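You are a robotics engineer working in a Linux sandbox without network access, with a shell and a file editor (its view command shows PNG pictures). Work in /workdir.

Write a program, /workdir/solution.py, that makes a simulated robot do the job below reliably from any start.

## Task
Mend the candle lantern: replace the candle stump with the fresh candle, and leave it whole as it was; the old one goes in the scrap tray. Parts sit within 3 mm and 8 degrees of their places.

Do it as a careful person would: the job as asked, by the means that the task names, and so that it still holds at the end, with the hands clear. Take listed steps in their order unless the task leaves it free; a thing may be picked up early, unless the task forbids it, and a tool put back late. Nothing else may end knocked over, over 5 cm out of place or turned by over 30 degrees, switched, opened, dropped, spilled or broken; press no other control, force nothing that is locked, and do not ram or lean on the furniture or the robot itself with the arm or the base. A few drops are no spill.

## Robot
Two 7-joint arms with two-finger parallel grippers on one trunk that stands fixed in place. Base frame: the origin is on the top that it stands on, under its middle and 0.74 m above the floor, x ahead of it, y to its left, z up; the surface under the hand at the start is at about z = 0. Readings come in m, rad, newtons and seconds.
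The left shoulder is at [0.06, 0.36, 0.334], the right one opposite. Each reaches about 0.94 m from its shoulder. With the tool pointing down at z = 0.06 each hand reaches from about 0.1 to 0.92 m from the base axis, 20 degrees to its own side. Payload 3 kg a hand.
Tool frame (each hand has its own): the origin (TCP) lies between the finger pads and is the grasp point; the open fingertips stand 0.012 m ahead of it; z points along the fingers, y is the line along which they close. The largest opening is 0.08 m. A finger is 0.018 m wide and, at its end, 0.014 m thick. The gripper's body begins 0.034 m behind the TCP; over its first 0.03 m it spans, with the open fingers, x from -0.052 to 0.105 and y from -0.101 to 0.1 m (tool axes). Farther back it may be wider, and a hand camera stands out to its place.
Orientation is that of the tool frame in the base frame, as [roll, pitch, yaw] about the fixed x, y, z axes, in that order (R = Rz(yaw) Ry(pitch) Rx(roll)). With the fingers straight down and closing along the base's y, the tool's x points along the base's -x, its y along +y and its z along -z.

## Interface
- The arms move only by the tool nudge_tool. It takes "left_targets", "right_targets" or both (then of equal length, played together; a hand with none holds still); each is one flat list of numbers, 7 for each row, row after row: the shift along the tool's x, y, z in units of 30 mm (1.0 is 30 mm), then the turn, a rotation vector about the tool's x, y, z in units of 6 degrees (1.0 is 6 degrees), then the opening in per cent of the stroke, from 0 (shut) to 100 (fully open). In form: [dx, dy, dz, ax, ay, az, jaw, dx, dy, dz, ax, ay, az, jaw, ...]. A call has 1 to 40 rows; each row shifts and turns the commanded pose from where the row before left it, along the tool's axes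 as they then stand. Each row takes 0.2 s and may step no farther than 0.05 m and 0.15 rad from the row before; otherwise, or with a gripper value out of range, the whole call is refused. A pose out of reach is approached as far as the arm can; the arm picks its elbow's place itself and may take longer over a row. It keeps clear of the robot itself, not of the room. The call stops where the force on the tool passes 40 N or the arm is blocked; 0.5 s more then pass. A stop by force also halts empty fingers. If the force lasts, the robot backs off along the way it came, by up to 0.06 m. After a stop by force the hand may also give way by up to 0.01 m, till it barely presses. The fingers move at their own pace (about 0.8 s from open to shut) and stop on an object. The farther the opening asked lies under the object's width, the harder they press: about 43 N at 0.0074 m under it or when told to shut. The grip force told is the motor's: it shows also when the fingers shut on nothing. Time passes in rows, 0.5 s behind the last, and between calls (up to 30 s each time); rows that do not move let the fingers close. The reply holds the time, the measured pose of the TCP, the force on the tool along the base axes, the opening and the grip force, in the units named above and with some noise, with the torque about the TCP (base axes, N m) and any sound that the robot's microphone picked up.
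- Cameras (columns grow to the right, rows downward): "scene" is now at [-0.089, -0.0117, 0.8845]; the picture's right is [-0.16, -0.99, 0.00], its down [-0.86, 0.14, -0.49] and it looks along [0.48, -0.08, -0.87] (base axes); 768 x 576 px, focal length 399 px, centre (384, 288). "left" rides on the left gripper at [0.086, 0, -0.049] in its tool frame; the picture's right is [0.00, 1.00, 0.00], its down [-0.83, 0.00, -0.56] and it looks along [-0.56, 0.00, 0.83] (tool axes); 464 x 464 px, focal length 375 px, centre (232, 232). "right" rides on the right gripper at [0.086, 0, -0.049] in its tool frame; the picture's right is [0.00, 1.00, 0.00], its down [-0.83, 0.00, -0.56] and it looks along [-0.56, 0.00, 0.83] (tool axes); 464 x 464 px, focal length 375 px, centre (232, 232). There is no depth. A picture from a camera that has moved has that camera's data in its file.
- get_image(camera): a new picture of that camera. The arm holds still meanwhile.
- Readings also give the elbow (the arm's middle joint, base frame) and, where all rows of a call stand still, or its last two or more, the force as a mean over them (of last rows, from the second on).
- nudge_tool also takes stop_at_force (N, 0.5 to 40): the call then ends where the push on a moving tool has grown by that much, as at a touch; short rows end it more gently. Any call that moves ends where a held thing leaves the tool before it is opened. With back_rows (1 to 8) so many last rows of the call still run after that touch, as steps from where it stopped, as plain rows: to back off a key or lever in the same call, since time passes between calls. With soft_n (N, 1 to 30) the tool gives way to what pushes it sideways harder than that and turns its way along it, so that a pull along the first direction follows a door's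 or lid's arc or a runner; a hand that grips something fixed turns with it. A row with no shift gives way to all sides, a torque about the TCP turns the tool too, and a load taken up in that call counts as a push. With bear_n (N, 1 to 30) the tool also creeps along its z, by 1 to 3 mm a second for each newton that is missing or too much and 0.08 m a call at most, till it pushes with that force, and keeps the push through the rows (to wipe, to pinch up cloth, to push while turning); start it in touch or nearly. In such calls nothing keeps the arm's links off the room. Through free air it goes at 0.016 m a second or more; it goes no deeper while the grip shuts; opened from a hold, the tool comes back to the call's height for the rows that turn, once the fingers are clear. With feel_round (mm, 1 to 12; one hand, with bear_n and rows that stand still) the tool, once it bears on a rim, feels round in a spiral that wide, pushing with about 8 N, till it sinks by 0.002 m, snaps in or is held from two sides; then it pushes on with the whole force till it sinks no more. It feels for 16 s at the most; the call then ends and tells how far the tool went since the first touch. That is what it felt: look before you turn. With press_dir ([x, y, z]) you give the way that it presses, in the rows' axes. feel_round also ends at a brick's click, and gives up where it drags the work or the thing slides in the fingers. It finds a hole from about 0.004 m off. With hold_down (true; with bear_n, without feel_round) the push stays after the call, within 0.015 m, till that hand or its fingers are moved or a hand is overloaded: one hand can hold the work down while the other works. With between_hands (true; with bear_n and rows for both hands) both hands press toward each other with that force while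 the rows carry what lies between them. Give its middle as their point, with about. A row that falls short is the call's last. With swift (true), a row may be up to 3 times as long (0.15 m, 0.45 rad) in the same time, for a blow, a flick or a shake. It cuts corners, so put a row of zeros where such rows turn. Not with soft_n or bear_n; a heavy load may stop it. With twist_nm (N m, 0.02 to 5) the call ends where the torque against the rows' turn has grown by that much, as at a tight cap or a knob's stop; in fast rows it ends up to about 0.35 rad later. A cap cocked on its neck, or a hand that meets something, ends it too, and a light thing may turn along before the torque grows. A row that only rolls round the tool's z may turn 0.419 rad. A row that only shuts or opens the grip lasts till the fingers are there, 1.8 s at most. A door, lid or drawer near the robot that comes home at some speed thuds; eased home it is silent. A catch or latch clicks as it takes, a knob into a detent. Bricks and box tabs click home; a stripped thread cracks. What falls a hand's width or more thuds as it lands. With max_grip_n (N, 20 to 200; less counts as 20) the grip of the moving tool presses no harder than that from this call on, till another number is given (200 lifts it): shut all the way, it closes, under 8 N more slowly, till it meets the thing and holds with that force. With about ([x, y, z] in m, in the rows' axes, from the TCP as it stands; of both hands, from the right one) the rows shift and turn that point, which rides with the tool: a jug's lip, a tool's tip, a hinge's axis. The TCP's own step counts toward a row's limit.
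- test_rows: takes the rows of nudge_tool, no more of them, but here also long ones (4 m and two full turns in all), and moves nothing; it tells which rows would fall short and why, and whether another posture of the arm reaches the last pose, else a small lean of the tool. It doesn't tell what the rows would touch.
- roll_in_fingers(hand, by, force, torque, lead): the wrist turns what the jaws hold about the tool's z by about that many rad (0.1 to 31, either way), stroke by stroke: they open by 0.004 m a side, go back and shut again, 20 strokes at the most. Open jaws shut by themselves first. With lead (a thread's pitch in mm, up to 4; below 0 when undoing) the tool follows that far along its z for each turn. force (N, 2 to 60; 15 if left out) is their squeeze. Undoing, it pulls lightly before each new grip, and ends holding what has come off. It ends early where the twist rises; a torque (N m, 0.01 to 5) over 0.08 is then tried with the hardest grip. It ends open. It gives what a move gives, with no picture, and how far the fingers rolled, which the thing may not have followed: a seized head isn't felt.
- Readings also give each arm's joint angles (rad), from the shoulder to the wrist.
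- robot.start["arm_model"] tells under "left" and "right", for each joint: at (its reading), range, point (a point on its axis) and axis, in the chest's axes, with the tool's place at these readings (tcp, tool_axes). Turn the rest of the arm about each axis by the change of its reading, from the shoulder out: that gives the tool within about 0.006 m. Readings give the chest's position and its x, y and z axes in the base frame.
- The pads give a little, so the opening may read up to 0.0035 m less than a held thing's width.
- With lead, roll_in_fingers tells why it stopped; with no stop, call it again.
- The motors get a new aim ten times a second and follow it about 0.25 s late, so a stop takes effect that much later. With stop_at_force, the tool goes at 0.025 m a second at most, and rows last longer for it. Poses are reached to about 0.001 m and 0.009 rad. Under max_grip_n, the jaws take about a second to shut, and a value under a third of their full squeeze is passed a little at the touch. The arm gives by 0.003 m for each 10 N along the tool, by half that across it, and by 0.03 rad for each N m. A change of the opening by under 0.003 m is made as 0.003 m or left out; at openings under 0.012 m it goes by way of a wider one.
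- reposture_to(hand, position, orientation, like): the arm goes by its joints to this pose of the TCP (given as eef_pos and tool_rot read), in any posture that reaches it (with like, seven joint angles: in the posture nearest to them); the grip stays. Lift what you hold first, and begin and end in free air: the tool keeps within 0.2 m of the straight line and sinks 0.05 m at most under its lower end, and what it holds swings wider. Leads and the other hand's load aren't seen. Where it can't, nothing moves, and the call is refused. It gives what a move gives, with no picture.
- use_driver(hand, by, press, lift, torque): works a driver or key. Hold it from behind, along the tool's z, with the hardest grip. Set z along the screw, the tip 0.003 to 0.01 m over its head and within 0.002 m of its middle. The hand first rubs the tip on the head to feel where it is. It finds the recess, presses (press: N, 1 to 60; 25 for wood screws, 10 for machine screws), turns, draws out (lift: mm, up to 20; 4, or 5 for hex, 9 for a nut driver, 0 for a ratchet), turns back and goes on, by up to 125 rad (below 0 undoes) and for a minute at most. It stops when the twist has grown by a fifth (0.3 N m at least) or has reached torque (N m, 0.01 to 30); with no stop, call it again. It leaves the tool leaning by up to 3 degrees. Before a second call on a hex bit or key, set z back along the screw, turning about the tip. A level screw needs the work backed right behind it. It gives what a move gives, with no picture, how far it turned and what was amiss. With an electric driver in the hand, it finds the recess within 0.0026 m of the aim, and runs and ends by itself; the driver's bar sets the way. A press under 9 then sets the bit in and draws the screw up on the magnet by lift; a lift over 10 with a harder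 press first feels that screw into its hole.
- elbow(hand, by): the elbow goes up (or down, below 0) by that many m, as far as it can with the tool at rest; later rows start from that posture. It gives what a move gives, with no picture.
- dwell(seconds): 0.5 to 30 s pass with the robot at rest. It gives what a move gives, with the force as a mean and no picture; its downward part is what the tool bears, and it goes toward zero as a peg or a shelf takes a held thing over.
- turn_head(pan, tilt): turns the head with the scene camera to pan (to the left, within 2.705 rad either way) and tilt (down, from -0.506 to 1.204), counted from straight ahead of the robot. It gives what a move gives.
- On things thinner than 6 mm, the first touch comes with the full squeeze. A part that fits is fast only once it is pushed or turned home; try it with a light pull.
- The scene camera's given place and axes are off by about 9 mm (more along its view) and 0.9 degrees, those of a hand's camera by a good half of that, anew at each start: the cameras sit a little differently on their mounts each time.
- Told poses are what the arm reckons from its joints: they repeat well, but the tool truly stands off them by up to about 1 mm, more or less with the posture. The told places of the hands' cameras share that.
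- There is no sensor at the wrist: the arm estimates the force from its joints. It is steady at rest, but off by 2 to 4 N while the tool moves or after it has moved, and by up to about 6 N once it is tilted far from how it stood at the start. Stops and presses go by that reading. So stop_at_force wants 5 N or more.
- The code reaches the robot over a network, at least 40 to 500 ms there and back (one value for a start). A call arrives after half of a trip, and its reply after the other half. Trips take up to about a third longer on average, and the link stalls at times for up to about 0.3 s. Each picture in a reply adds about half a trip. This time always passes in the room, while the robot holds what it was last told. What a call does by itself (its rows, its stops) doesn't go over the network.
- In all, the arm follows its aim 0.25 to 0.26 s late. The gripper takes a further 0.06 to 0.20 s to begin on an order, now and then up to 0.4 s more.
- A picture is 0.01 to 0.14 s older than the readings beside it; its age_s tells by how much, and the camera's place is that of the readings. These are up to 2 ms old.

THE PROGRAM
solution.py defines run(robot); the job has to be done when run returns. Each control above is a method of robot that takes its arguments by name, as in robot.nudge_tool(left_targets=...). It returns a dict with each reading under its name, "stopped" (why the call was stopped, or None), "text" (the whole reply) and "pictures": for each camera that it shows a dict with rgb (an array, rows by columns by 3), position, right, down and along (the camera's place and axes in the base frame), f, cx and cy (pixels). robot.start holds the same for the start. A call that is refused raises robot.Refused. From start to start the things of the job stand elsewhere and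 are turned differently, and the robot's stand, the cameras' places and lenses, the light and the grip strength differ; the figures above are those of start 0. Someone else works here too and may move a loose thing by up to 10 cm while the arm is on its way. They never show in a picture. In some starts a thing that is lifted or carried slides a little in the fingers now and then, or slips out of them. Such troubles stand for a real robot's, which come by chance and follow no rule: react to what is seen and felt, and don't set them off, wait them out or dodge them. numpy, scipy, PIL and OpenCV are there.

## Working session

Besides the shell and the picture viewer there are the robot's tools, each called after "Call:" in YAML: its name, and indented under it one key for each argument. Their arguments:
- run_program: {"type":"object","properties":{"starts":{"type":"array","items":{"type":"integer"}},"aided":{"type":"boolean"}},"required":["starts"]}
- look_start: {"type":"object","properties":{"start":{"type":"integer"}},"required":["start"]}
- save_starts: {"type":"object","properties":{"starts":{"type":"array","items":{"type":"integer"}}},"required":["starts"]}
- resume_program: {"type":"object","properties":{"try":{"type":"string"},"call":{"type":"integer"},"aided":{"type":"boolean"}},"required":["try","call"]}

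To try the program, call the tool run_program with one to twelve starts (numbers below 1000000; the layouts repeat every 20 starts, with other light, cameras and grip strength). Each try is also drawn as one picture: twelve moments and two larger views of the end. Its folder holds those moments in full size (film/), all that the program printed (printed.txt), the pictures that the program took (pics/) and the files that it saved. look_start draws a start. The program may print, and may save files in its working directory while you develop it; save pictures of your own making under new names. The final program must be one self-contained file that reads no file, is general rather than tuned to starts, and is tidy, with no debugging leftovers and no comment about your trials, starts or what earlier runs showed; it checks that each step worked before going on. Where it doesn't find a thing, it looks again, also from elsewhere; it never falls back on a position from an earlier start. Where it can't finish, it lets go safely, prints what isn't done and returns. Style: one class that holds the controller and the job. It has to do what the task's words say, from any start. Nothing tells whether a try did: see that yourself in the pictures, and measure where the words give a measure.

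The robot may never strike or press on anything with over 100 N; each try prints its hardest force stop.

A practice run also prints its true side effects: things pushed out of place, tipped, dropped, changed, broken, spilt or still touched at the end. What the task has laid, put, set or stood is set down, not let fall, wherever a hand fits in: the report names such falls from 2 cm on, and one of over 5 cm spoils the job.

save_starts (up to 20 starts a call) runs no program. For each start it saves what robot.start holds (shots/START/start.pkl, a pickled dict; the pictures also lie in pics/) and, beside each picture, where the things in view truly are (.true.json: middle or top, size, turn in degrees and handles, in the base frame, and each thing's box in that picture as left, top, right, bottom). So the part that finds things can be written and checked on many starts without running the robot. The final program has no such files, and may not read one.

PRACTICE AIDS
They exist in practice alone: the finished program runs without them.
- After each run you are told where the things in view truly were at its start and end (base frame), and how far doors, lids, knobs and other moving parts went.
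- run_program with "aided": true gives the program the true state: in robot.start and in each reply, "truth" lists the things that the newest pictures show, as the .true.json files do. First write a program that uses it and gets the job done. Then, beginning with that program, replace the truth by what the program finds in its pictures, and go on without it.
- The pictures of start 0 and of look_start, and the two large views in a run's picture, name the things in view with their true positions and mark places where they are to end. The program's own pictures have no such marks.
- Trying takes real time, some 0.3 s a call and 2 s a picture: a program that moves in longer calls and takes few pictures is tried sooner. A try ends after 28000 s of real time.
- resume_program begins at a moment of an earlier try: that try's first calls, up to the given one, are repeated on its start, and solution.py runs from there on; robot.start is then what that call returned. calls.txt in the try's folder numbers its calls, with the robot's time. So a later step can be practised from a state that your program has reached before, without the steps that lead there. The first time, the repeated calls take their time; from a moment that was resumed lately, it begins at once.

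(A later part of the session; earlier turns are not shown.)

```bash
cd /workdir; cat mk.sh; wc -l src/*.py; cat src/a_head.py
```

```text
#!/bin/sh
cd /workdir
cat src/a_head.py src/b_vision.py src/c_motion.py src/d_job.py > src/_core.py
if [ "$1" = final ]; then cat src/_core.py src/e_run.py > solution.py; else cat src/_core.py src/dev.py > solution.py; fi
python3 -c "import ast;ast.parse(open('solution.py').read())"; wc -l solution.py
   931 src/_core.py
    90 src/a_head.py
   241 src/b_vision.py
   198 src/c_motion.py
   402 src/d_job.py
    95 src/dev.py
     2 src/e_run.py
    29 src/x1.py
  1988 total
"""Mend the candle lantern: cap and chimney off, stump to the scrap tray, fresh candle in, all back on.

Things are found by fitting the outlines of their shapes to the pictures. Poses are 4 x 4 matrices in
the base frame. A thing's origin is the middle of its underside. A hand's pose has its origin at the
TCP, with z up and x the way its camera looks.
"""
import cv2
import numpy as np
from scipy.ndimage import maximum_filter1d, uniform_filter1d
from scipy.optimize import least_squares
from scipy.spatial.transform import Rotation

# Each shape is a list of convex pieces: material, corner radius, and rings of (half width, height)
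# or (half length, half width, offset in y, height), all in mm.
ROUND = 1000
PAN = ("brass", 2.7, [(28.9, 0), (29.4, 16.3)])
SHAPES = {
    "foot": [("brass", ROUND, [(62.1, 0), (62.1, 11), (57, 16)]), ("brass", ROUND, [(53.4, 16), (53.4, 24.6)])],
    "chimney": [("glass", ROUND, [(48.5, 0), (48.5, 10), (51.5, 35), (52.2, 55), (50.2, 82), (26.5, 140)]),
                ("glass neck", ROUND, [(26.5, 140), (27.2, 175)])],
    "cap": [("brass", ROUND, [(22, 0), (22, 21)]), ("brass", ROUND, [(29, 8), (29, 11.5)]),
            ("brass", ROUND, [(29, 21), (29, 23), (18, 31), (5, 35)]),
            ("brass", ROUND, [(5, 35), (8, 39), (8, 48), (5, 51.6)])],
    "candle": [PAN, ("wax", 1, [(26.2, 16.3)]), ("wax", 0.5, [(24.8, 17), (24.8, 62.4)])],
    "stump": [PAN, ("soot", 1, [(26.2, 16.3)]), ("soot", 3, [(24.8, 17), (24, 33), (21, 48)])],
    "tray": [("steel", 9, [(99.5, 64.5, 0, 0), (100, 65, 0, 25)])],
    "leaflet": [("paper", 1, [(210, 96, 0, 0), (210, 2, 57, 265)])],
    "finger": [(None, 1, [(11, 17, 0, -13), (11, 17, 0, 25)])],
    "mast": [(None, ROUND, [(50, 0), (35, 60), (35, 500)]), (None, 1, [(30, 45, -40, 0), (30, 45, -40, 60)])],
    "arm base": [(None, ROUND, [(98, 0), (98, 500)])],
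}
# Rows: yellowness, greenness and brightness, from the logarithms of red, green and blue.
TONES = np.array([[0.5, 0.5, -1], [-1, 1, 0], [1 / 3, 1 / 3, 1 / 3]], np.float32)
# Weights on these tones that make a material stand out from the table by about 1.
CONTRAST = {"brass": (2.5, 0, 0), "wax": (0, 5, 0), "soot": (-1, 1.5, -0.8), "steel": (-2, 0, -0.4),
            "paper": (-10, 0, 0), "glass": (-2, 2, -10), "glass neck": (-10, 10, -3)}

GRIP_HEIGHT = {"cap": 0.0485, "chimney": 0.157, "stump": 0.027, "candle": 0.038}
GRIP_WIDTH = {"cap": 0.015, "chimney": 0.053, "stump": 0.056, "candle": 0.050}
SEAT_HEIGHT = {"cap": 0.183, "chimney": 0.016, "stump": 0.016, "candle": 0.016}
SQUARE = ("stump", "candle")
TRAY_FLOOR = 0.004

REACH = (0.30, 0.78)  # from the shoulder's axis, with the fingers down
TWIST = (-2.7, 1.2)  # of the last joint
CRUISE = 0.32
# The hand as boxes that go on upward: x from, x to, half width, underside.
HAND_BOXES = ((-0.011, 0.011, 0.056, -0.013), (-0.04, 0.04, 0.101, 0.034), (-0.105, 0.052, 0.05, 0.034))
SHOULDER = {"left": np.array([0.06, 0.36]), "right": np.array([0.06, -0.36])}
SIDE = {"left": 1, "right": -1}
OTHER = {"left": "right", "right": "left"}
DOWN = np.diag([-1.0, 1.0, -1.0, 1.0])  # between a hand's pose and its tool frame


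def motion(vectors):
    """Poses from rows of a shift and a rotation vector."""
    vectors = np.asarray(vectors, float)
    poses = np.zeros(vectors.shape[:-1] + (4, 4))
    poses[..., :3, :3] = Rotation.from_rotvec(vectors[..., 3:]).as_matrix()
    poses[..., :3, 3] = vectors[..., :3]
    poses[..., 3, 3] = 1
    return poses


def between(first, second):
    """Shift and rotation vector from one pose to another, in the axes of the first."""
    step = np.linalg.inv(first) @ second
    return np.r_[step[:3, 3], Rotation.from_matrix(step[:3, :3]).as_rotvec()]


def upright(x, y, z, yaw=0.0):
    return motion([x, y, z, 0, 0, yaw])


def yaw_of(pose):
    return np.arctan2(pose[1, 0], pose[0, 0])


def apply(pose, points):
    return points @ pose[:3, :3].T + pose[:3, 3]


def wrap(angle, period=2 * np.pi):
    return (angle + period / 2) % period - period / 2


def grid(*axes):
    return np.stack(np.meshgrid(*axes, indexing="ij"), -1).reshape(-1, len(axes))
```

```bash
cd /workdir; cat src/b_vision.py
```

```text
class LanternMender:
    def __init__(self, robot):
        self.robot = robot
        self.reading = robot.start
        self.pieces = {name: [(material, self.rings(corner, rings)) for material, corner, rings in shape]
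                       for name, shape in SHAPES.items()}
        self.clouds = {name: self.cloud(name) for name in SHAPES}
        self.mount = {camera: np.eye(4) for camera in ("scene", "left", "right")}
        self.calibrated = set()
        self.hand = "left"
        self.aim = {hand: self.pose(hand) for hand in SIDE}
        self.jaw = 100.0
        self.at = {}  # poses of the things
        self.on = {"cap": "foot", "chimney": "foot", "stump": "foot", "candle": "table"}
        self.held = None
        self.grasp = np.eye(4)  # pose of the held thing in the hand
        self.sunk = 0.0  # how far it has slid down since it was gripped
        self.handled = set()
        self.blocked = []  # poses that a hand has failed to reach
        self.spin = None  # the foot's yaw when it was first seen
        self.bare = None

    # ---------------------------------------------------------------- shapes

    @staticmethod
    def rings(corner, sizes):
        """Points round each ring of a piece: rectangles with rounded corners, or circles."""
        angles = np.arange(96) * np.pi / 48
        square = np.c_[np.cos(angles), np.sin(angles)]
        square /= np.abs(square).max(1, keepdims=True)
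        rings = []
        for size in sizes:
            *half, offset, z = size if len(size) == 4 else (size[0], size[0], 0, size[1])
            radius = min(corner, *half)
            core = np.clip(square * half, radius - np.array(half), np.array(half) - radius)
            out = square * half - core
            ring = core + radius * out / np.linalg.norm(out, axis=1, keepdims=True)
            rings.append(np.c_[ring + [0, offset], np.full(len(ring), z)])
        return np.array(rings) / 1000

    def cloud(self, name):
        """Points all over a thing, about 15 mm apart."""
        points = np.vstack([np.linspace(low, high, int((high - low)[0, 2] / 0.015) + 2).reshape(-1, 3)
                            for _, rings in self.pieces[name] for low, high in zip(rings, rings[1:])])
        points = points[np.argsort(-points[:, 2])]
        return points[np.unique(np.round(points[:, :2] / 0.012), axis=0, return_index=True)[1]]

    def stack(self, name):
        """A thing, what it sits on, and all else that sits there."""
        base = self.on[name] if self.on.get(name) in ("foot", "tray") else name
        return [base] + [part for part, under in self.on.items() if under == base]

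    def believe(self, name, pose):
        """Take a new pose for a thing; what sits on it goes along."""
        for part, under in self.on.items():
            if under == name and part in self.at:
                self.at[part] = pose @ np.linalg.inv(self.at[name]) @ self.at[part]
        self.at[name] = pose

    # ---------------------------------------------------------------- pictures

    def look(self, camera=None):
        camera = camera or self.hand
        return self.develop(camera, self.call("get_image", camera=camera)["pictures"][camera])

    def develop(self, camera, picture):
        pose = np.eye(4)
        pose[:3] = np.stack([picture[key] for key in ("right", "down", "along", "position")], 1)
        light = np.log(cv2.GaussianBlur(picture["rgb"].astype(np.float32), (0, 0), 0.7) + 8)
        fingers = [self.pose() @ upright(0, side * (self.gap() / 2 + 0.016), 0)
                   for side in (-1, 1) if camera != "scene"]
        return {"camera": camera, "pose": pose, "f": picture["f"], "tones": light @ TONES.T,
                "centre": np.array([picture["cx"], picture["cy"]]) - 0.5, "fingers": fingers}

    def project(self, view, points, mount=None):
        eye = view["pose"] @ (self.mount[view["camera"]] if mount is None else mount)
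        seen = (points - eye[:3, 3]) @ eye[:3, :3]
        return view["centre"] + view["f"] * seen[..., :2] / np.maximum(seen[..., 2:], 0.02)

    @staticmethod
    def sample(image, pixels):
        pixels = pixels.astype(np.float32)
        return cv2.remap(image, pixels[..., 0], pixels[..., 1], cv2.INTER_LINEAR, borderValue=(np.nan,) * 3)

    def unhidden(self, view, name):
        """The picture's tones, blanked where the fingers or other opaque things are, unless behind this thing."""
        eye = view["pose"][:3, 3]
        things = [(other, pose) for other, pose in self.at.items()
                  if other == name or other not in self.stack(name) + ["chimney"]]
        things.sort(key=lambda thing: -np.linalg.norm(thing[1][:3, 3] - eye))
        hidden = np.zeros(view["tones"].shape[:2], np.uint8)
        for other, pose in things + [("finger", pose) for pose in view["fingers"]]:
            for _, rings in self.pieces[other] * (other != "chimney"):
                hull = cv2.convexHull(self.project(view, apply(pose, rings.reshape(-1, 3))).astype(np.int32))
                cv2.fillConvexPoly(hidden, hull, int(other != name))
                cv2.polylines(hidden, [hull], True, int(other != name), 25 if other == name else 5)
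        tones = view["tones"].copy()
        tones[hidden > 0] = np.nan
        return tones

    def outline(self, view, name, pose, spacing):
        """Points of a thing's outlines in its own frame, their outward normals and their contrasts."""
        hulls = []
        for material, rings in self.pieces[name]:
            vertices = rings.reshape(-1, 3)
            pixels = self.project(view, apply(pose, vertices))
            order = cv2.convexHull(pixels.astype(np.float32), returnPoints=False)[:, 0]
            order = np.r_[order, order[0]]
            sides = np.diff(pixels[order], axis=0)
            lengths = np.hypot(*sides.T) + 1e-9
            normals = sides[:, ::-1] * [1, -1] / lengths[:, None]
            hulls.append((material, vertices[order], np.r_[0, np.cumsum(lengths)], normals,
                          (pixels[order[1:]] * normals).sum(1)))
        found = []
        for index, (material, corners, run, normals, _) in enumerate(hulls):
            if material is None:
                continue
            marks = np.linspace(0, run[-1], min(int(run[-1] / spacing) + 4, 500), endpoint=False)
            points = np.stack([np.interp(marks, run, axis) for axis in corners.T], 1)
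            pixels = self.project(view, apply(pose, points))
            keep = np.ones(len(marks), bool)
            for other, (other_material, _, _, other_normals, limits) in enumerate(hulls):
                if other > index or (other < index and other_material[:5] == material[:5]):
                    keep &= (pixels @ other_normals.T - limits).max(1) > 0
            found.append(np.c_[points, normals[np.searchsorted(run, marks, "right") - 1],
                               np.tile(CONTRAST[material], (len(marks), 1))][keep])
        return np.split(np.vstack(found), [3, 5], axis=1)

    def edges(self, view, tones, name, pose, reach):
        """Pair outline points with edges up to `reach` off; also give the share of the outline that lies on edges.
        The unit is a pixel, or more from close up. An edge counts for less if another lies just outside it."""
        points, normals, contrast = self.outline(view, name, pose, 3)
        placed = apply(pose, points)
        pixels = self.project(view, placed)
        unit = np.clip(0.18 / np.linalg.norm(placed - view["pose"][:3, 3], axis=1, keepdims=True), 1, 3)
        offsets = np.arange(-reach - 2, reach + 6.1, 0.5)
        across = self.sample(tones, pixels[:, None] + offsets[:, None] * (unit * normals)[:, None])
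        cue = (across * contrast[:, None]).sum(2)
        slope, offsets = cue[:, :-4] - cue[:, 4:], offsets[2:-10]
        in_sight = np.isfinite(slope[:, np.abs(offsets).argmin()])
        slope = uniform_filter1d(np.nan_to_num(slope).clip(-2, 2), 3, axis=0).clip(0)
        strength = np.minimum(slope, 0.4 + 0.2 * slope)
        merit = strength[:, :-8] - 0.6 * np.maximum(strength[:, 6:-2], strength[:, 8:])
        peak = (merit * np.exp(-0.5 * (offsets / (1.5 * reach)) ** 2)).argmax(1)
        near = slope[:, :-8] ** 2 * (np.abs(offsets - offsets[peak, None]) <= 1.5) + 1e-12
        offset = near @ offsets / near.sum(1)
        good = in_sight & (merit[np.arange(len(peak)), peak] > 0.15)
        found = pixels + offset[:, None] * unit * normals
        share = np.sum(good & (np.abs(offset) < 1.5)) / (in_sight.sum() + 10)
        return (view, points[good], (normals / unit)[good], found[good]), share

    def misfit(self, match, pose, mount=None):
        """How far the outline points lie from their edges, with large distances played down."""
        view, points, normals, found = match
        miss = ((self.project(view, apply(pose, points), mount) - found) * normals).sum(1)
        return miss / (1 + 2 * miss ** 2) ** 0.3

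    def fit(self, view, tones, name, pose, freedom):
        """Draw a pose to the edges along the given motions; also give the share of the outline that fits."""
        x = np.zeros(len(freedom))
        for reach in (8, 5, 3, 3):
            match, _ = self.edges(view, tones, name, pose @ motion(x @ freedom), reach)
            x = least_squares(lambda x: np.r_[self.misfit(match, pose @ motion(x @ freedom)), x], x, max_nfev=12).x
        pose = pose @ motion(x @ freedom)
        return pose, self.edges(view, tones, name, pose, 3)[1]

    def search(self, view, name, anchors, shifts, freedom):
        """The best fit among the anchor poses, each shifted in all the given ways."""
        tones = self.unhidden(view, name)
        leads = []
        for anchor in anchors:
            points, normals, contrast = self.outline(view, name, anchor, 5)
            pick = slice(None, None, len(points) // 100 + 1)
            pixels = self.project(view, apply(anchor, points[pick]) + shifts[:, None])
            width = np.clip(np.median(np.linalg.norm(pixels[1] - pixels[0], axis=1)), 2, 8) * normals[pick]
            step = self.sample(tones, pixels - width) - self.sample(tones, pixels + width)
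            step = (step * contrast[pick]).sum(2).clip(-0.3, 0.7)
            score = np.nansum(step, 1) / (np.isfinite(step).sum(1) + 0.3 * step.shape[1])
            leads.append((score.max(), upright(*shifts[score.argmax()]) @ anchor))
        leads.sort(key=lambda lead: -lead[0])
        return max((self.fit(view, tones, name, pose, freedom) for _, pose in leads[:4]), key=lambda fit: fit[1])

    @staticmethod
    def standing(name):
        """The motions that are open to a thing that stands upright."""
        return np.diag([0.01, 0.01, 0, 0, 0, 0.2])[[0, 1] if name in ("foot", "chimney", "cap") else [0, 1, 5]]

    def scan(self, view, name, around, radius):
        """Search a square round a pose for a thing that stands upright at that height."""
        turns = {"stump": np.arange(-45, 45, 11.25), "candle": np.arange(-45, 45, 11.25),
                 "tray": np.arange(-90, 90, 12), "leaflet": np.arange(-42, 43, 7)}.get(name, [0])
        tile = np.arange(-8, 9) * np.clip(np.linalg.norm((view["pose"] - around)[:3, 3]) * 0.008, 0.002, 0.005)
        count = int(np.ceil(radius / np.ptp(tile) - 0.5))
        tiles = np.arange(-count, count + 1) * np.ptp(tile)
        anchors = [upright(x, y, 0) @ around @ upright(0, 0, 0, yaw)
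                   for x, y, yaw in grid(tiles, tiles, np.radians(turns))]
        return self.search(view, name, anchors, grid(tile, tile, [0]), self.standing(name))

    def seat_yaw(self, view):
        """The turn that squares the foot with its ribs, or with the pan between them, and how clear that is."""
        filled = any(self.on[name] == "foot" for name in SQUARE)
        axis = np.arange(-110, 111) * 0.0004
        points = grid(axis, axis, [0.03 if filled else 0.02]).reshape(len(axis), len(axis), 3)
        patch = self.sample(self.unhidden(view, "foot"), self.project(view, apply(self.at["foot"], points)))
        patch = np.where(np.hypot(points[..., 0], points[..., 1]) < 0.042, patch[..., 2], np.nan)
        score = np.full(90, 1e-9)
        for degrees in range(180):
            turned = cv2.warpAffine(patch, cv2.getRotationMatrix2D((110, 110), -degrees, 1), patch.shape,
                                    borderValue=np.nan)
            score[degrees % 90] += np.sum(np.nansum((turned[2:] - turned[:-2]).clip(-0.3, 0.3), 1) ** 2)
        off_peak = wrap(np.arange(90) - score.argmax(), 90)
        weight = (score - 0.5 * (score.max() + np.median(score))).clip(1e-12) * (np.abs(off_peak) < 6)
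        turn = np.radians(wrap(score.argmax() + off_peak @ weight / weight.sum(), 90))
        return turn, score.max() / np.median(score)

    def spot(self, view, name, radius=0.13):
        """Measure a thing where it is believed to be, else search round there. Tells whether it was seen."""
        pose, share = self.fit(view, self.unhidden(view, name), name, self.at[name], self.standing(name))
        if share < 0.45:
            pose, share = self.scan(view, name, self.at[name], radius)
        if share < 0.35:
            return False
        self.believe(name, pose)
        if name == "foot" and "chimney" not in (self.held, *self.stack("foot")):
            turn, clearness = self.seat_yaw(view)
            if clearness > 1.25:
                self.believe(name, pose @ upright(0, 0, 0, turn))
                self.spin = self.spin if self.spin is not None else yaw_of(self.at[name])
        return True

    def spot_held(self, view):
        """See whether the held thing has slid down between the pads, and how far."""
        name = self.held
        anchors = [upright(0, 0, self.sunk - sunk) @ self.at[name] for sunk in np.arange(0, 0.032, 0.006)]
        pose, share = self.search(view, name, anchors, grid([0], [0], np.linspace(-0.003, 0.003, 5)),
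                                  np.array([[0, 0, 0.002, 0, 0, 0]]))
        _, unmoved = self.edges(view, self.unhidden(view, name), name, self.at[name], 3)
        slide = (self.at[name] - pose)[2, 3]
        if share > max(unmoved + 0.2, 0.4) and abs(slide) > 0.002:
            self.sunk += slide
            self.grasp, self.at[name] = np.linalg.inv(self.pose()) @ pose, pose
```

```bash
cd /workdir; cat src/c_motion.py src/d_job.py src/e_run.py
```

```text
    # ---------------------------------------------------------------- the arms

    def call(self, control, **arguments):
        try:
            reply = getattr(self.robot, control)(**arguments)
        except self.robot.Refused as refusal:
            raise RuntimeError(f"{control} was refused: {refusal}") from refusal
        if "left_eef_pos" in reply:
            self.reading = reply
        if self.held:
            self.at[self.held] = self.pose() @ self.grasp
        return reply

    def pose(self, hand=None):
        hand = hand or self.hand
        turn = Rotation.from_euler("xyz", self.reading[hand + "_tool_rot"]).as_rotvec()
        return motion([*self.reading[hand + "_eef_pos"], *turn]) @ DOWN

    def gap(self):
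        return self.reading[self.hand + "_finger_gap"]

    def set_jaw(self, opening):
        self.jaw = 100 * min(opening / 0.08, 1.0)
        self.call("nudge_tool", **{self.hand + "_targets": [0.0] * 6 + [self.jaw]})

    def follow(self, goals, step=0.03, **guard):
        """Go through the poses in straight lines, raising a load gently. Tells whether the move was stopped."""
        at, rows = self.aim[self.hand], []
        for goal in goals:
            start, whole = at, between(at, goal)
            hoist = (goal - start)[2, 3] * bool(self.held)
            count = int(max(np.linalg.norm(whole[:3]) / step, np.linalg.norm(whole[3:]) / 0.12, hoist / 0.009)) + 1
            for ahead in start @ motion(np.outer(np.arange(1, count + 1) / count, whole)):
                row = between(at @ DOWN, ahead @ DOWN)
                rows.append([*row[:3] / 0.03, *row[3:] / np.radians(6), self.jaw])
                at = ahead
        for first in range(0, len(rows), 40):
            targets = {self.hand + "_targets": np.ravel(rows[first:first + 40]).tolist()}
            stopped = self.call("nudge_tool", **targets, **guard)["stopped"]
            if stopped:
                break
        miss = between(at, self.pose())
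        lost_track = stopped or np.linalg.norm(miss[:3]) > 0.004
        self.aim[self.hand] = self.pose() if lost_track else at @ motion(miss / 2)
        if self.held and self.gap() < GRIP_WIDTH[self.held] - 0.008:
            self.lose()
        return bool(stopped)

    def move(self, *goals, within=0.004, **options):
        """Go through the poses and settle on the last one, or raise."""
        for _ in range(4):
            if self.follow(goals, **options):
                raise RuntimeError(f"the {self.hand} hand was stopped on its way")
            goals = goals[-1:]
            miss = np.linalg.norm(between(goals[0], self.pose()) * [1, 1, 1, 0.1, 0.1, 0.1])
            if miss < within:
                return
        if miss > max(within, 0.005):
            self.blocked.append((self.hand, goals[0]))
            raise RuntimeError(f"the {self.hand} hand fell {miss:.3f} m short")

    def lift_to(self, z, **options):
        goal = self.aim[self.hand].copy()
        goal[2, 3] = z
        self.move(goal, **options)

    @staticmethod
    def polar(hand, x, y, yaw):
        """Distance and bearing from the shoulder, and the last joint's angle for that yaw."""
        dx, dy = x - SHOULDER[hand][0], y - SHOULDER[hand][1]
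        bearing = np.arctan2(dy, dx)
        return np.hypot(dx, dy), bearing, wrap(SIDE[hand] * (yaw - bearing) - np.mean(TWIST)) + np.mean(TWIST)

    def slack(self, hand, xy):
        """How far these places lie inside the hand's reach, and away from the other arm and the mast."""
        own, other, mast = (np.linalg.norm(xy - side * SHOULDER[hand], axis=-1) for side in ((1, 1), (1, -1), 0))
        return np.min([own - REACH[0], REACH[1] - own, other - 0.18, mast - 0.12], 0)

    def reachers(self, xy):
        slack = {hand: self.slack(hand, xy) for hand in SIDE}
        return [hand for hand in SIDE if slack[hand] >= min(0, max(slack.values()))]

    def obstacles(self):
        robot = [("mast", upright(0, 0, 0, np.pi / 2))] + [("arm base", upright(*xy, 0)) for xy in SHOULDER.values()]
        return [(name, apply(pose, self.clouds[name])) for name, pose in [*self.at.items(), *robot]]

    def overhang(self, hand, stances, leave_out=()):
        """For rows of x, y, yaw: how far each obstacle point lies beside each part of the hand and its load,
        and at which height of the TCP it is level with that part's underside."""
        clouds = [cloud for name, cloud in self.obstacles() if name not in (self.held, *leave_out)]
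        points = np.vstack([np.empty((0, 3)), *clouds])
        x, y, yaw = np.asarray(stances).T[..., None]
        dx, dy = points[:, 0] - x, points[:, 1] - y
        ahead, aside = dx * np.cos(yaw) + dy * np.sin(yaw), np.abs(dy * np.cos(yaw) - dx * np.sin(yaw))
        parts = [(np.hypot(np.maximum(back - ahead, ahead - front).clip(0), (aside - half).clip(0)), underside)
                 for back, front, half, underside in HAND_BOXES]
        bearing = self.polar(hand, x, y, yaw)[1]
        parts.append((np.hypot(dx + 0.088 * np.cos(bearing), dy + 0.088 * np.sin(bearing)) - 0.07, 0.14))
        if self.held:
            load = apply(self.grasp, self.clouds[self.held])
            parts.append((np.hypot(dx, dy) - np.hypot(*load[:, :2].T).max(), self.grasp[2, 3]))
        return (np.hstack([beside.clip(0) for beside, _ in parts]),
                np.hstack([points[:, 2] - underside for _, underside in parts]))

    def headroom(self, stances):
        """For rows of x, y, yaw: the lowest height of the TCP at which the hand and its load clear everything."""
        beside, level = self.overhang(self.hand, stances, ("mast", "arm base"))
        floor = -self.grasp[2, 3] if self.held else 0.013
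        return np.where(beside < 0.02, level, floor).max(1, initial=floor) + 0.03

    def ease(self, hand, xy, z, yaws, leave_out=()):
        """Rate yaws of the hand at a place, by the room that it has there and by the wrist's twist."""
        beside, level = self.overhang(hand, [(*xy, yaw) for yaw in yaws], leave_out)
        room = np.hypot(beside, (z - level).clip(0)).min(1)
        twist = self.polar(hand, *xy, np.asarray(yaws))[2]
        return np.where((twist > TWIST[0]) & (twist < TWIST[1]),
                        np.minimum(room, 0.03 + 0.2 * room.clip(0, 0.08)) - 0.002 * np.abs(twist - np.mean(TWIST)), -1)

    def travel(self, goal, within=0.004):
        """Go round the shoulder to a pose, or to as low over it as is safe. A load is carried low."""
        self.make_way(OTHER[self.hand], goal[:2, 3])
        here = self.aim[self.hand]
        ends = [self.polar(self.hand, *pose[:2, 3], yaw_of(pose)) for pose in (here, goal)]
        chord = (goal - here)[:2, 3]
        share = np.linspace(0, 1, int(max(np.hypot(*chord) / 0.025, abs(ends[1][2] - ends[0][2]) / 0.11)) + 2)
        distance, bearing, twist = (np.array(ends[0]) + np.outer(share, np.subtract(ends[1], ends[0]))).T
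        arc = SHOULDER[self.hand] + distance[:, None] * np.c_[np.cos(bearing), np.sin(bearing)]
        routes = []
        for bulge in (0, 0.15, -0.15, 0.3, -0.3, 0.5, -0.5):
            route = np.c_[arc + bulge * np.outer(np.sin(np.pi * share), chord[::-1] * [1, -1]),
                          bearing + SIDE[self.hand] * twist]
            if not bulge or self.slack(self.hand, route[:, :2]).min() >= min(0, self.slack(self.hand, arc).min()):
                heights = self.headroom(route)
                routes.append((heights.mean() + 0.05 * abs(bulge), heights, route))
        _, heights, route = min(routes, key=lambda option: option[0])
        heights = maximum_filter1d(heights, 3)
        if self.held:
            heights[-1] = max(heights[-1], goal[2, 3])
            heights = np.minimum(np.maximum.accumulate(heights), np.maximum.accumulate(heights[::-1])[::-1])
        else:
            heights = np.maximum(max(heights.max(), goal[2, 3]), np.linspace(here[2, 3], goal[2, 3], len(share)))
        if heights[0] > here[2, 3] + 0.01:
            self.lift_to(heights[0], within=within)
        lean = upright(0, 0, 0, -yaw_of(goal))[:3, :3] @ goal[:3, :3]
        poses = np.array([upright(x, y, z, yaw) for (x, y, yaw), z in zip(route, heights)])
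        poses[:, :3, :3] = poses[:, :3, :3] @ lean
        self.move(*poses, within=within)
        lowest = max(goal[2, 3], self.headroom(route[-1:])[0])
        if lowest < heights[-1] - 0.002:
            self.lift_to(lowest, within=within)

    def rise_clear(self):
        """Go straight up till the hand, and what it holds, is clear."""
        pose = self.pose()
        z = min(self.headroom([(*pose[:2, 3], yaw_of(pose))])[0], CRUISE)
        if z > pose[2, 3]:
            self.lift_to(z, step=0.015, within=0.01)

    def reposture(self, hand, facing, bend):
        """Keep an empty hand where it is, but turn its shoulder to face that way. A refusal does no harm."""
        pose = self.pose(hand)
        _, bearing, twist = self.polar(hand, *pose[:2, 3], yaw_of(pose))
        like = [-SIDE[hand] * facing, 0, SIDE[hand] * (facing - bearing), bend, 0, 3.2 - bend, twist]
        try:
            self.call("reposture_to", hand=hand, position=pose[:3, 3].tolist(), like=np.array(like).tolist(),
                      orientation=Rotation.from_matrix((pose @ DOWN)[:3, :3]).as_euler("xyz").tolist())
        except RuntimeError:
            return
        self.aim[hand] = self.pose(hand)

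    def unwind(self):
        """Bring a drifted elbow back into the arm's plane, if the hand is empty and high up."""
        joints, pose = self.reading[self.hand + "_joint angles"], self.pose()
        if abs(joints[2]) > 0.7 and not self.held and pose[2, 3] > CRUISE - 0.01:
            self.reposture(self.hand, self.polar(self.hand, *pose[:2, 3], 0)[1], joints[3])

    def make_way(self, idle, xy):
        """Turn the idle arm's shoulder so that its narrow side faces a place nearby."""
        distance, bearing, _ = self.polar(idle, *xy, 0)
        joints = self.reading[idle + "_joint angles"]
        if distance < 0.32 and abs(wrap(bearing + SIDE[idle] * joints[0], np.pi)) > 0.35:
            self.reposture(idle, bearing, joints[3])

    def stow(self, hand):
        """Raise an empty hand up and out to its side."""
        rest = upright(0.23, SIDE[hand] * 0.73, 0.74, SIDE[hand] * 1.1)
        if np.linalg.norm((self.pose(hand) - rest)[:3, 3]) > 0.05:
            working, self.hand = self.hand, hand
            self.travel(upright(0, 0, -0.25) @ rest)
            self.move(rest, within=0.02)
            self.hand = working

    def use(self, hand):
        """Make this the working hand, with the other one stowed."""
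        self.stow(OTHER[hand])
        self.hand = hand
        self.unwind()

    # ---------------------------------------------------------------- finding things

    def overview(self, pan=0.0):
        """A picture of the table from the head, with both arms out of the way."""
        for hand in SIDE:
            self.stow(hand)
            self.make_way(hand, SHOULDER[hand] + (0.2, -0.15 * SIDE[hand]))
        self.call("turn_head", pan=pan, tilt=1.1)
        return self.look("scene")

    def survey(self):
        """Find everything roughly, and the bare parts of the table."""
        areas = {"leaflet": (upright(0.58, 0, 0, -np.pi / 2), 0.3), "foot": (upright(0.35, 0, 0), 0.5),
                 "tray": (upright(0.35, 0, 0, np.pi / 2), 0.55), "candle": (upright(0.35, 0, 0), 0.55)}
        for pan in (0.0, -0.4, 0.4):
            view = self.overview(pan)
            for name in [name for name in areas if name not in self.at]:
                pose, share = self.scan(view, name, *areas[name])
                if share > 0.35:
                    self.at[name] = pose
                    self.at.update({part: pose @ upright(0, 0, SEAT_HEIGHT[part]) for part in self.stack(name)[1:]})
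            self.bare = self.bare if self.bare is not None else self.bare_places(view)
            if all(name in self.at for name in areas):
                return
        missing = [name for name in ("foot", "tray", "candle") if name not in self.at]
        if missing:
            raise RuntimeError("can't find the " + " or the ".join(missing))

    def bare_places(self, view):
        """Places that have nothing but the table's colour for 6 cm around."""
        points = grid(np.arange(0.04, 0.72, 0.01), np.arange(-0.6, 0.605, 0.01), [0]).reshape(68, -1, 3)
        colour = self.sample(view["tones"], self.project(view, points))[..., :2]
        table = np.nanmedian(colour[8:40, 20:-20].reshape(-1, 2), 0)
        bare = (np.abs(colour - table) < 0.07).all(2).astype(np.uint8)
        bare = cv2.erode(bare, cv2.getStructuringElement(cv2.MORPH_ELLIPSE, (13, 13)), borderValue=0)
        return points[::2, ::2, :2][bare[::2, ::2] > 0]

    def viewpoint(self, name, z, back=0.0, aside=0.0):
        """The easiest pose of the hand from which it sees a thing."""
        xy = self.at[name][:2, 3]
        poses = [upright(*xy, z, yaw) @ upright(-back, aside, 0) for yaw in np.radians(np.arange(0, 360, 15))]
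        return max(poses, key=lambda pose: self.ease(self.hand, pose[:2, 3], z, [yaw_of(pose)])[0]
                   + min(0, self.slack(self.hand, pose[:2, 3]))
                   - 0.002 * abs(wrap(yaw_of(pose) - yaw_of(self.pose()))))

    def anchor(self, name):
        """The thing by which a part is measured: the foot gives the place of the glass and stump in it."""
        return "foot" if self.on.get(name) == "foot" and name in ("chimney", "stump") else name

    def look_round(self, name):
        """Look for a thing from above, and from other sides if it isn't seen. Tells whether it was."""
        z = max(CRUISE, self.at[name][2, 3] + 0.15)
        for back, aside in ((0.04, 0), (0.14, 0), (0.04, 0.13), (0.04, -0.13)):
            self.travel(self.viewpoint(name, z, back, aside), within=0.02)
            self.unwind()
            view = self.look()
            if self.on.get(name) == "foot" and not self.spot(view, "foot"):
                continue
            if self.anchor(name) != name or self.spot(view, name):
                return True
        return False

    def find(self, name):
        """Find a thing with a hand that reaches it, or else with the head."""
        hands = self.reachers(self.at[name][:2, 3])
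        self.use(self.hand if self.hand in hands else hands[0])
        if self.hand not in self.calibrated:
            self.calibrate(name)
        if not self.look_round(name):
            self.spot(self.overview(), self.anchor(name), 0.4)
            raise RuntimeError(f"the {name} isn't where it was")

    def survey_poses(self, name):
        """Poses from which the working hand sees a thing: from high up, then from all round."""
        yield self.viewpoint(name, CRUISE + 0.04, back=0.07)
        xy = self.at[name][:2, 3]
        z = max(self.top(part) for part in self.stack(name)) + (0.2 if name == "tray" else 0.065)
        yaws = self.polar(self.hand, *xy, 0)[1] + SIDE[self.hand] * np.linspace(TWIST[0] + 0.2, TWIST[1] - 0.2, 15)
< truncated lines 277-295 >
....unwind()
            view = self.look()
            for part in names:
                pose, _ = self.scan(view, part, self.at[part], 0.03 if sightings else 0.13)
                loose = np.vstack([self.standing(part), [0, 0, 0.01, 0, 0, 0]])
                closer, share = self.fit(view, self.unhidden(view, part), part, pose, loose)
                if share > 0.4:
                    if not sightings:
                        self.believe(part, pose)
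                    match, _ = self.edges(view, self.unhidden(view, part), part, closer, 3)
                    sightings += [(part, match)] * self.adjust_mount(names, sightings + [(part, match)])
                if not sightings:
                    self.spot(self.overview(), name, 0.4)
                    raise RuntimeError(f"the {name} isn't where it was")
        if len(sightings) < 3 * len(names) + 1:
            raise RuntimeError(f"the views of the {name} don't agree")
        self.adjust_mount(names, [(part, self.edges(view, self.unhidden(view, part), part, self.at[part], 3)[0])
                                  for part, (view, *_) in sightings])
        if not self.calibrated:
            offset = upright(*(self.at[name] - before)[:3, 3].clip(-0.035, 0.035))
            for other in set(self.at) - set(self.stack(name)):
                self.at[other] = offset @ self.at[other]
            self.bare = self.bare + offset[:2, 3]
        self.calibrated.add(self.hand)

    def adjust_mount(self, names, sightings):
        """Take the camera's offset, and the things' poses, that agree with all sightings. Tells whether any do."""
        spread = np.array([0.004, 0.004, 0.007, 0.008, 0.008, 0.008])
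        freedom = self.standing(names[0])

        def unpack(x):
            steps = x[6:].reshape(len(names), -1) @ freedom
            return motion(x[:6] * spread), {name: self.at[name] @ motion(step) for name, step in zip(names, steps)}

        def misfits(x):
            mount, poses = unpack(x)
            return [self.misfit(match, poses[name], mount) for name, match in sightings]

        x = np.r_[between(np.eye(4), self.mount[self.hand]) / spread, np.zeros(len(names) * len(freedom))]
        x = least_squares(lambda x: np.concatenate(misfits(x) + [2 * x[:6], 0.1 * x[6:]]), x).x
        if max(np.median(np.abs(miss)) for miss in misfits(x)) > 1:
            return False
        self.mount[self.hand], poses = unpack(x)
        for name in names:
            self.believe(name, poses[name])
        return True

    def top(self, name):
        return apply(self.at[name], self.clouds[name])[:, 2].max()

    # ---------------------------------------------------------------- choosing places

    def tray_spot(self, hand):
        """The pose in the tray nearest its middle that the hand reaches well."""
        spots = [self.at["tray"] @ upright(x, 0, TRAY_FLOOR) for x in np.linspace(-0.035, 0.035, 15)]
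        return max(spots, key=lambda pose: min(self.slack(hand, pose[:2, 3]), 0.04)
                   - 0.1 * np.linalg.norm((pose - self.at["tray"])[:2, 3]))

    def free_spot(self, name, hands):
        """A bare place that these hands reach, near the thing but clear of the work still to come."""
        places = self.bare
        foot = self.at["foot"][:2, 3]
        score = -0.3 * np.linalg.norm(places - self.at[name][:2, 3], axis=1)
        for hand in hands:
            score += 10 * np.minimum(self.slack(hand, places) - 0.04, 0)
        for other, cloud in self.obstacles():
            if other != name and self.on.get(other) != "foot":
                apart = np.linalg.norm(places[:, None] - cloud[:, :2], axis=2).min(1)
                wanted = 0.19 if "chimney" in (name, other) and other in ("foot", "candle", "chimney") else 0.12
                wanted += 0.04 * (other == "arm base")
                score += 10 * np.minimum(apart - wanted + 0.04, 0) + 2 * np.minimum(apart - wanted, 0)
        if name not in SQUARE:
            for end in (self.at["candle"], self.tray_spot("left")):
                way = np.linspace(foot, end[:2, 3], 12)
                apart = np.linalg.norm(places[:, None] - way, axis=2).min(1)
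                score += np.minimum(apart - (0.2 if name == "chimney" else 0.1), 0)
        return upright(*places[score.argmax()], 0, yaw_of(self.at[name]))

    def seat(self, name):
        """Where a part belongs in the lantern."""
        seat = self.at["foot"] @ upright(0, 0, SEAT_HEIGHT[name], 0 if name in SQUARE else -(self.spin or 0))
        if name == "cap":
            seat[:2, 3] = apply(self.at["chimney"], np.array([0, 0, 0.175]))[:2]
        return seat

    def destination(self, name, goal, hand):
        """What this hand can bring a part to, and its pose there: the goal, or a place to hand it over."""
        if goal == "table":
            return goal, self.free_spot(name, [hand])
        pose = self.tray_spot(hand) if goal == "tray" else self.seat(name)
        if hand in self.reachers(pose[:2, 3]):
            return goal, pose
        return "table", self.free_spot(name, SIDE)

    def spins(self, name, onto, pose, hand, turn):
        """Rate the spins that a part may be given at a pose, for a hand that is turned by `turn` against it."""
        count = 4 if name in SQUARE and onto == "foot" else 24
        spins = np.arange(count) * 2 * np.pi / count
        leave_out = [name] + (self.stack("foot") if onto == "foot" else [])
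        ease = self.ease(hand, pose[:2, 3], pose[2, 3] + GRIP_HEIGHT[name], yaw_of(pose) + spins + turn, leave_out)
        if name not in SQUARE:
            ease[0] += 0.01
        return spins[ease.argmax()], ease.max()

    def grips(self, name, hand, leave_out=()):
        """Turns of the hand against a part, each rated. A loose square part squares up as the fingers close."""
        pose = self.at[name]
        turns = np.radians(np.arange(0, 360, 15))
        askew = np.abs(wrap(turns, np.pi / 2)) * (name in SQUARE)
        allowed = askew < (0.01 if self.on[name] == "foot" else 0.6)
        ease = self.ease(hand, pose[:2, 3], pose[2, 3] + GRIP_HEIGHT[name], yaw_of(pose) + turns,
                         [*self.stack(name), *leave_out])
        return turns[allowed], (ease * (1 - askew))[allowed]

    def plan(self, name, goal):
        """The hand, and its turn against the part, that suit both taking the part and setting it down."""
        options = []
        for hand in self.reachers(self.at[name][:2, 3]):
            onto, target = self.destination(name, goal, hand)
            for turn, ease in zip(*self.grips(name, hand)):
                squared = turn - wrap(turn, np.pi / 2) * (name in SQUARE)
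                setting = self.spins(name, onto, target, hand, squared)[1]
                merit = min(ease, setting) + 0.3 * (ease + setting) + 0.1 * (onto == goal) + 0.04 * (hand == self.hand)
                options.append((ease > 0.002, merit, hand, turn))
        has_room, _, hand, turn = max(options)
        if has_room:
            return hand, turn
        in_the_way = [part for part in ("chimney", "cap") if part != name and self.on[part] == "table"
                      and np.linalg.norm((self.at[part] - self.at[name])[:2, 3]) < 0.2]
        if in_the_way and goal != "table":
            self.transfer(in_the_way[0], "table")
        raise RuntimeError(f"there was no room for a hand at the {name}")

    # ---------------------------------------------------------------- handling

    def recheck(self, view, name):
        """Measure a thing again, and raise if it has gone or moved far."""
        before = self.at[name]
        if not self.spot(view, name):
            raise RuntimeError(f"lost sight of the {name}")
        shift = np.linalg.norm((self.at[name] - before)[:2, 3])
        if shift > 0.012:
            raise RuntimeError(f"the {name} has moved by {shift:.3f} m")

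    def pick(self, name, turn):
        def grip(above=0.0):
            return self.at[name] @ upright(0, 0, GRIP_HEIGHT[name] + above, turn)

        hover = self.top(name) + 0.05 - grip()[2, 3]
        self.travel(grip(hover))
        self.move(grip(hover))
        self.recheck(self.look(), self.anchor(name))
        self.move(grip(hover - 0.025), within=0.001)
        self.move(grip(), within=0.0015, stop_at_force=10)
        self.recheck(self.look(), self.anchor(name))
        self.move(grip(), within=0.0008)
        self.set_jaw(0)
        if abs(self.gap() - GRIP_WIDTH[name]) > 0.006:
            raise RuntimeError(f"the fingers closed to {self.gap():.4f} m, not on the {name}")
        self.grasp = np.linalg.inv(self.pose()) @ self.at[name]
        self.grasp[1, 3] = 0
        if name in SQUARE:
            self.grasp = self.grasp @ upright(0, 0, 0, -wrap(yaw_of(self.grasp), np.pi / 2))
        self.held, self.on[name] = name, "hand"
        self.lift_to(self.pose()[2, 3] + 0.02, step=0.008)
        self.rise_clear()
        self.spot_held(self.look())

    def lose(self):
        """The held thing has left the fingers."""
        name, self.held = self.held, None
        pose = self.at[name]
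        self.on[name] = "table"
        self.at[name] = upright(*pose[:2, 3], 0, yaw_of(pose))
        if np.linalg.norm((pose - self.at["foot"])[:2, 3]) < 0.02:
            self.on[name] = "foot"
            self.at[name][:3, 3] = self.seat(name)[:3, 3]
        raise RuntimeError(f"the {name} slipped out of the fingers")

    def touch_down(self, goal):
        """Lower the held thing till it bears. Gives how far above the goal that was, or None without a touch."""
        for _ in range(2):
            if not self.follow([upright(0, 0, -0.007) @ goal], step=0.0015, stop_at_force=6):
                return None
            above = self.pose()[2, 3] - goal[2, 3]
            if above < 0.0022:
                break
        return above

    def place(self, goal):
        name = self.held
        onto, target = self.destination(name, goal, self.hand)
        spin, ease = self.spins(name, onto, target, self.hand, -yaw_of(self.grasp))
        if ease <= 0:
            onto, target = self.destination(name, "table", self.hand)
            spin, _ = self.spins(name, onto, target, self.hand, -yaw_of(self.grasp))

        def hand_pose(above=0.0, aside=(0, 0)):
            pose = target if onto == "table" else self.destination(name, onto, self.hand)[1]
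            return upright(*aside, above) @ pose @ upright(0, 0, 0, spin) @ np.linalg.inv(self.grasp)

        def recheck(targets=("foot",)):
            view = self.look()
            self.spot_held(view)
            if onto in targets:
                self.recheck(view, onto)

        self.travel(hand_pose(0.2 if onto == "tray" else 0.06 if name == "candle" else 0.03))
        recheck(("foot", "tray"))
        for aside in ((0, 0), (0, 0), (0.002, 0), (-0.002, 0), (0, 0.002), (0, -0.002)):
            self.move(upright(0, 0, self.pose()[2, 3] - hand_pose()[2, 3]) @ hand_pose(), within=0.002)
            if onto == "tray":
                self.move(hand_pose(0.06))
            self.move(hand_pose(0.016), step=0.005, within=0.001, stop_at_force=8)
            recheck()
            self.move(hand_pose(0.014, aside), within=0.0006)
            above = self.touch_down(hand_pose(0, aside))
            if above is not None and above < (0.0022 if onto == "foot" else 0.008):
                self.release(onto)
                return
            self.lift_to(hand_pose(0.02)[2, 3])
        raise RuntimeError(f"the {name} doesn't settle on the {onto}")

    def release(self, onto):
        name, self.held = self.held, None
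        self.on[name] = onto
        z = SEAT_HEIGHT[name] if onto == "foot" else TRAY_FLOOR if onto == "tray" else 0
        self.at[name] = upright(*self.at[name][:2, 3], z, yaw_of(self.at[name]))
        self.set_jaw(GRIP_WIDTH[name] + 0.016)
        self.lift_to(self.top(name) + 0.02, step=0.015)
        self.jaw = 100.0
        self.lift_to(self.top(name) + 0.07)

    def is_set(self, name, goal):
        """Look whether a part that was just let go stands where it should."""
        if self.on[name] != goal:
            return False
        view = self.look()
        if goal == "foot":
            self.recheck(view, "foot")
        self.recheck(view, name)
        if goal == "foot":
            miss = between(self.seat(name), self.at[name])
            return np.hypot(*miss[:2]) < 0.003 and (name not in SQUARE or abs(wrap(miss[5], np.pi / 2)) < 0.1)
        return True

    def back_off(self):
        """Go straight up to where the hand, and what it holds, is clear."""
        if not self.held:
            self.set_jaw(0.08)
        self.rise_clear()

    def transfer(self, name, goal):
        """Bring a part to the table, the tray or the foot."""
        for attempt in range(8):
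            try:
                if attempt:
                    self.back_off()
                if not self.held:
                    self.find(name)
                    hand, turn = self.plan(name, goal)
                    if hand != self.hand:
                        self.use(hand)
                        self.find(name)
                        _, turn = self.plan(name, goal)
                    self.pick(name, turn)
                elif goal != "table" and not self.look_round(goal):
                    self.place("table")
                    self.spot(self.overview(), goal, 0.4)
                    continue
                self.place(goal)
                if self.is_set(name, goal):
                    return
            except RuntimeError as trouble:
                print(f"{name} to {goal}: {trouble}")
        raise RuntimeError(f"couldn't bring the {name} to the {goal}")

    # ---------------------------------------------------------------- the job

    def mend(self):
        steps = [("cap", "table"), ("chimney", "table"), ("stump", "tray"),
                 ("candle", "foot"), ("chimney", "foot"), ("cap", "foot")]
        try:
            self.survey()
            self.hand = max(SIDE, key=lambda hand: sum(
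                weight * np.clip(self.slack(hand, pose[:2, 3]), 0, 0.04) for weight, pose in
                ((3, self.at["foot"]), (1, self.at["candle"]), (1, self.tray_spot(hand)))))
            while steps:
                self.transfer(*steps[0])
                steps.pop(0)
            print("The lantern is whole again with the fresh candle; the stump is in the scrap tray.")
        except RuntimeError as trouble:
            print(f"Stopped: {trouble}. Not done: " + ", ".join(f"{name} to {goal}" for name, goal in steps))
        self.withdraw()

    def withdraw(self):
        """Set down whatever is still held, and take the hand clear."""
        try:
            self.back_off()
            if self.held:
                self.place("table")
            self.lift_to(max(self.pose()[2, 3], CRUISE + 0.08))
        except RuntimeError as trouble:
            print(f"While withdrawing: {trouble}")


def run(robot):
    LanternMender(robot).mend()
```

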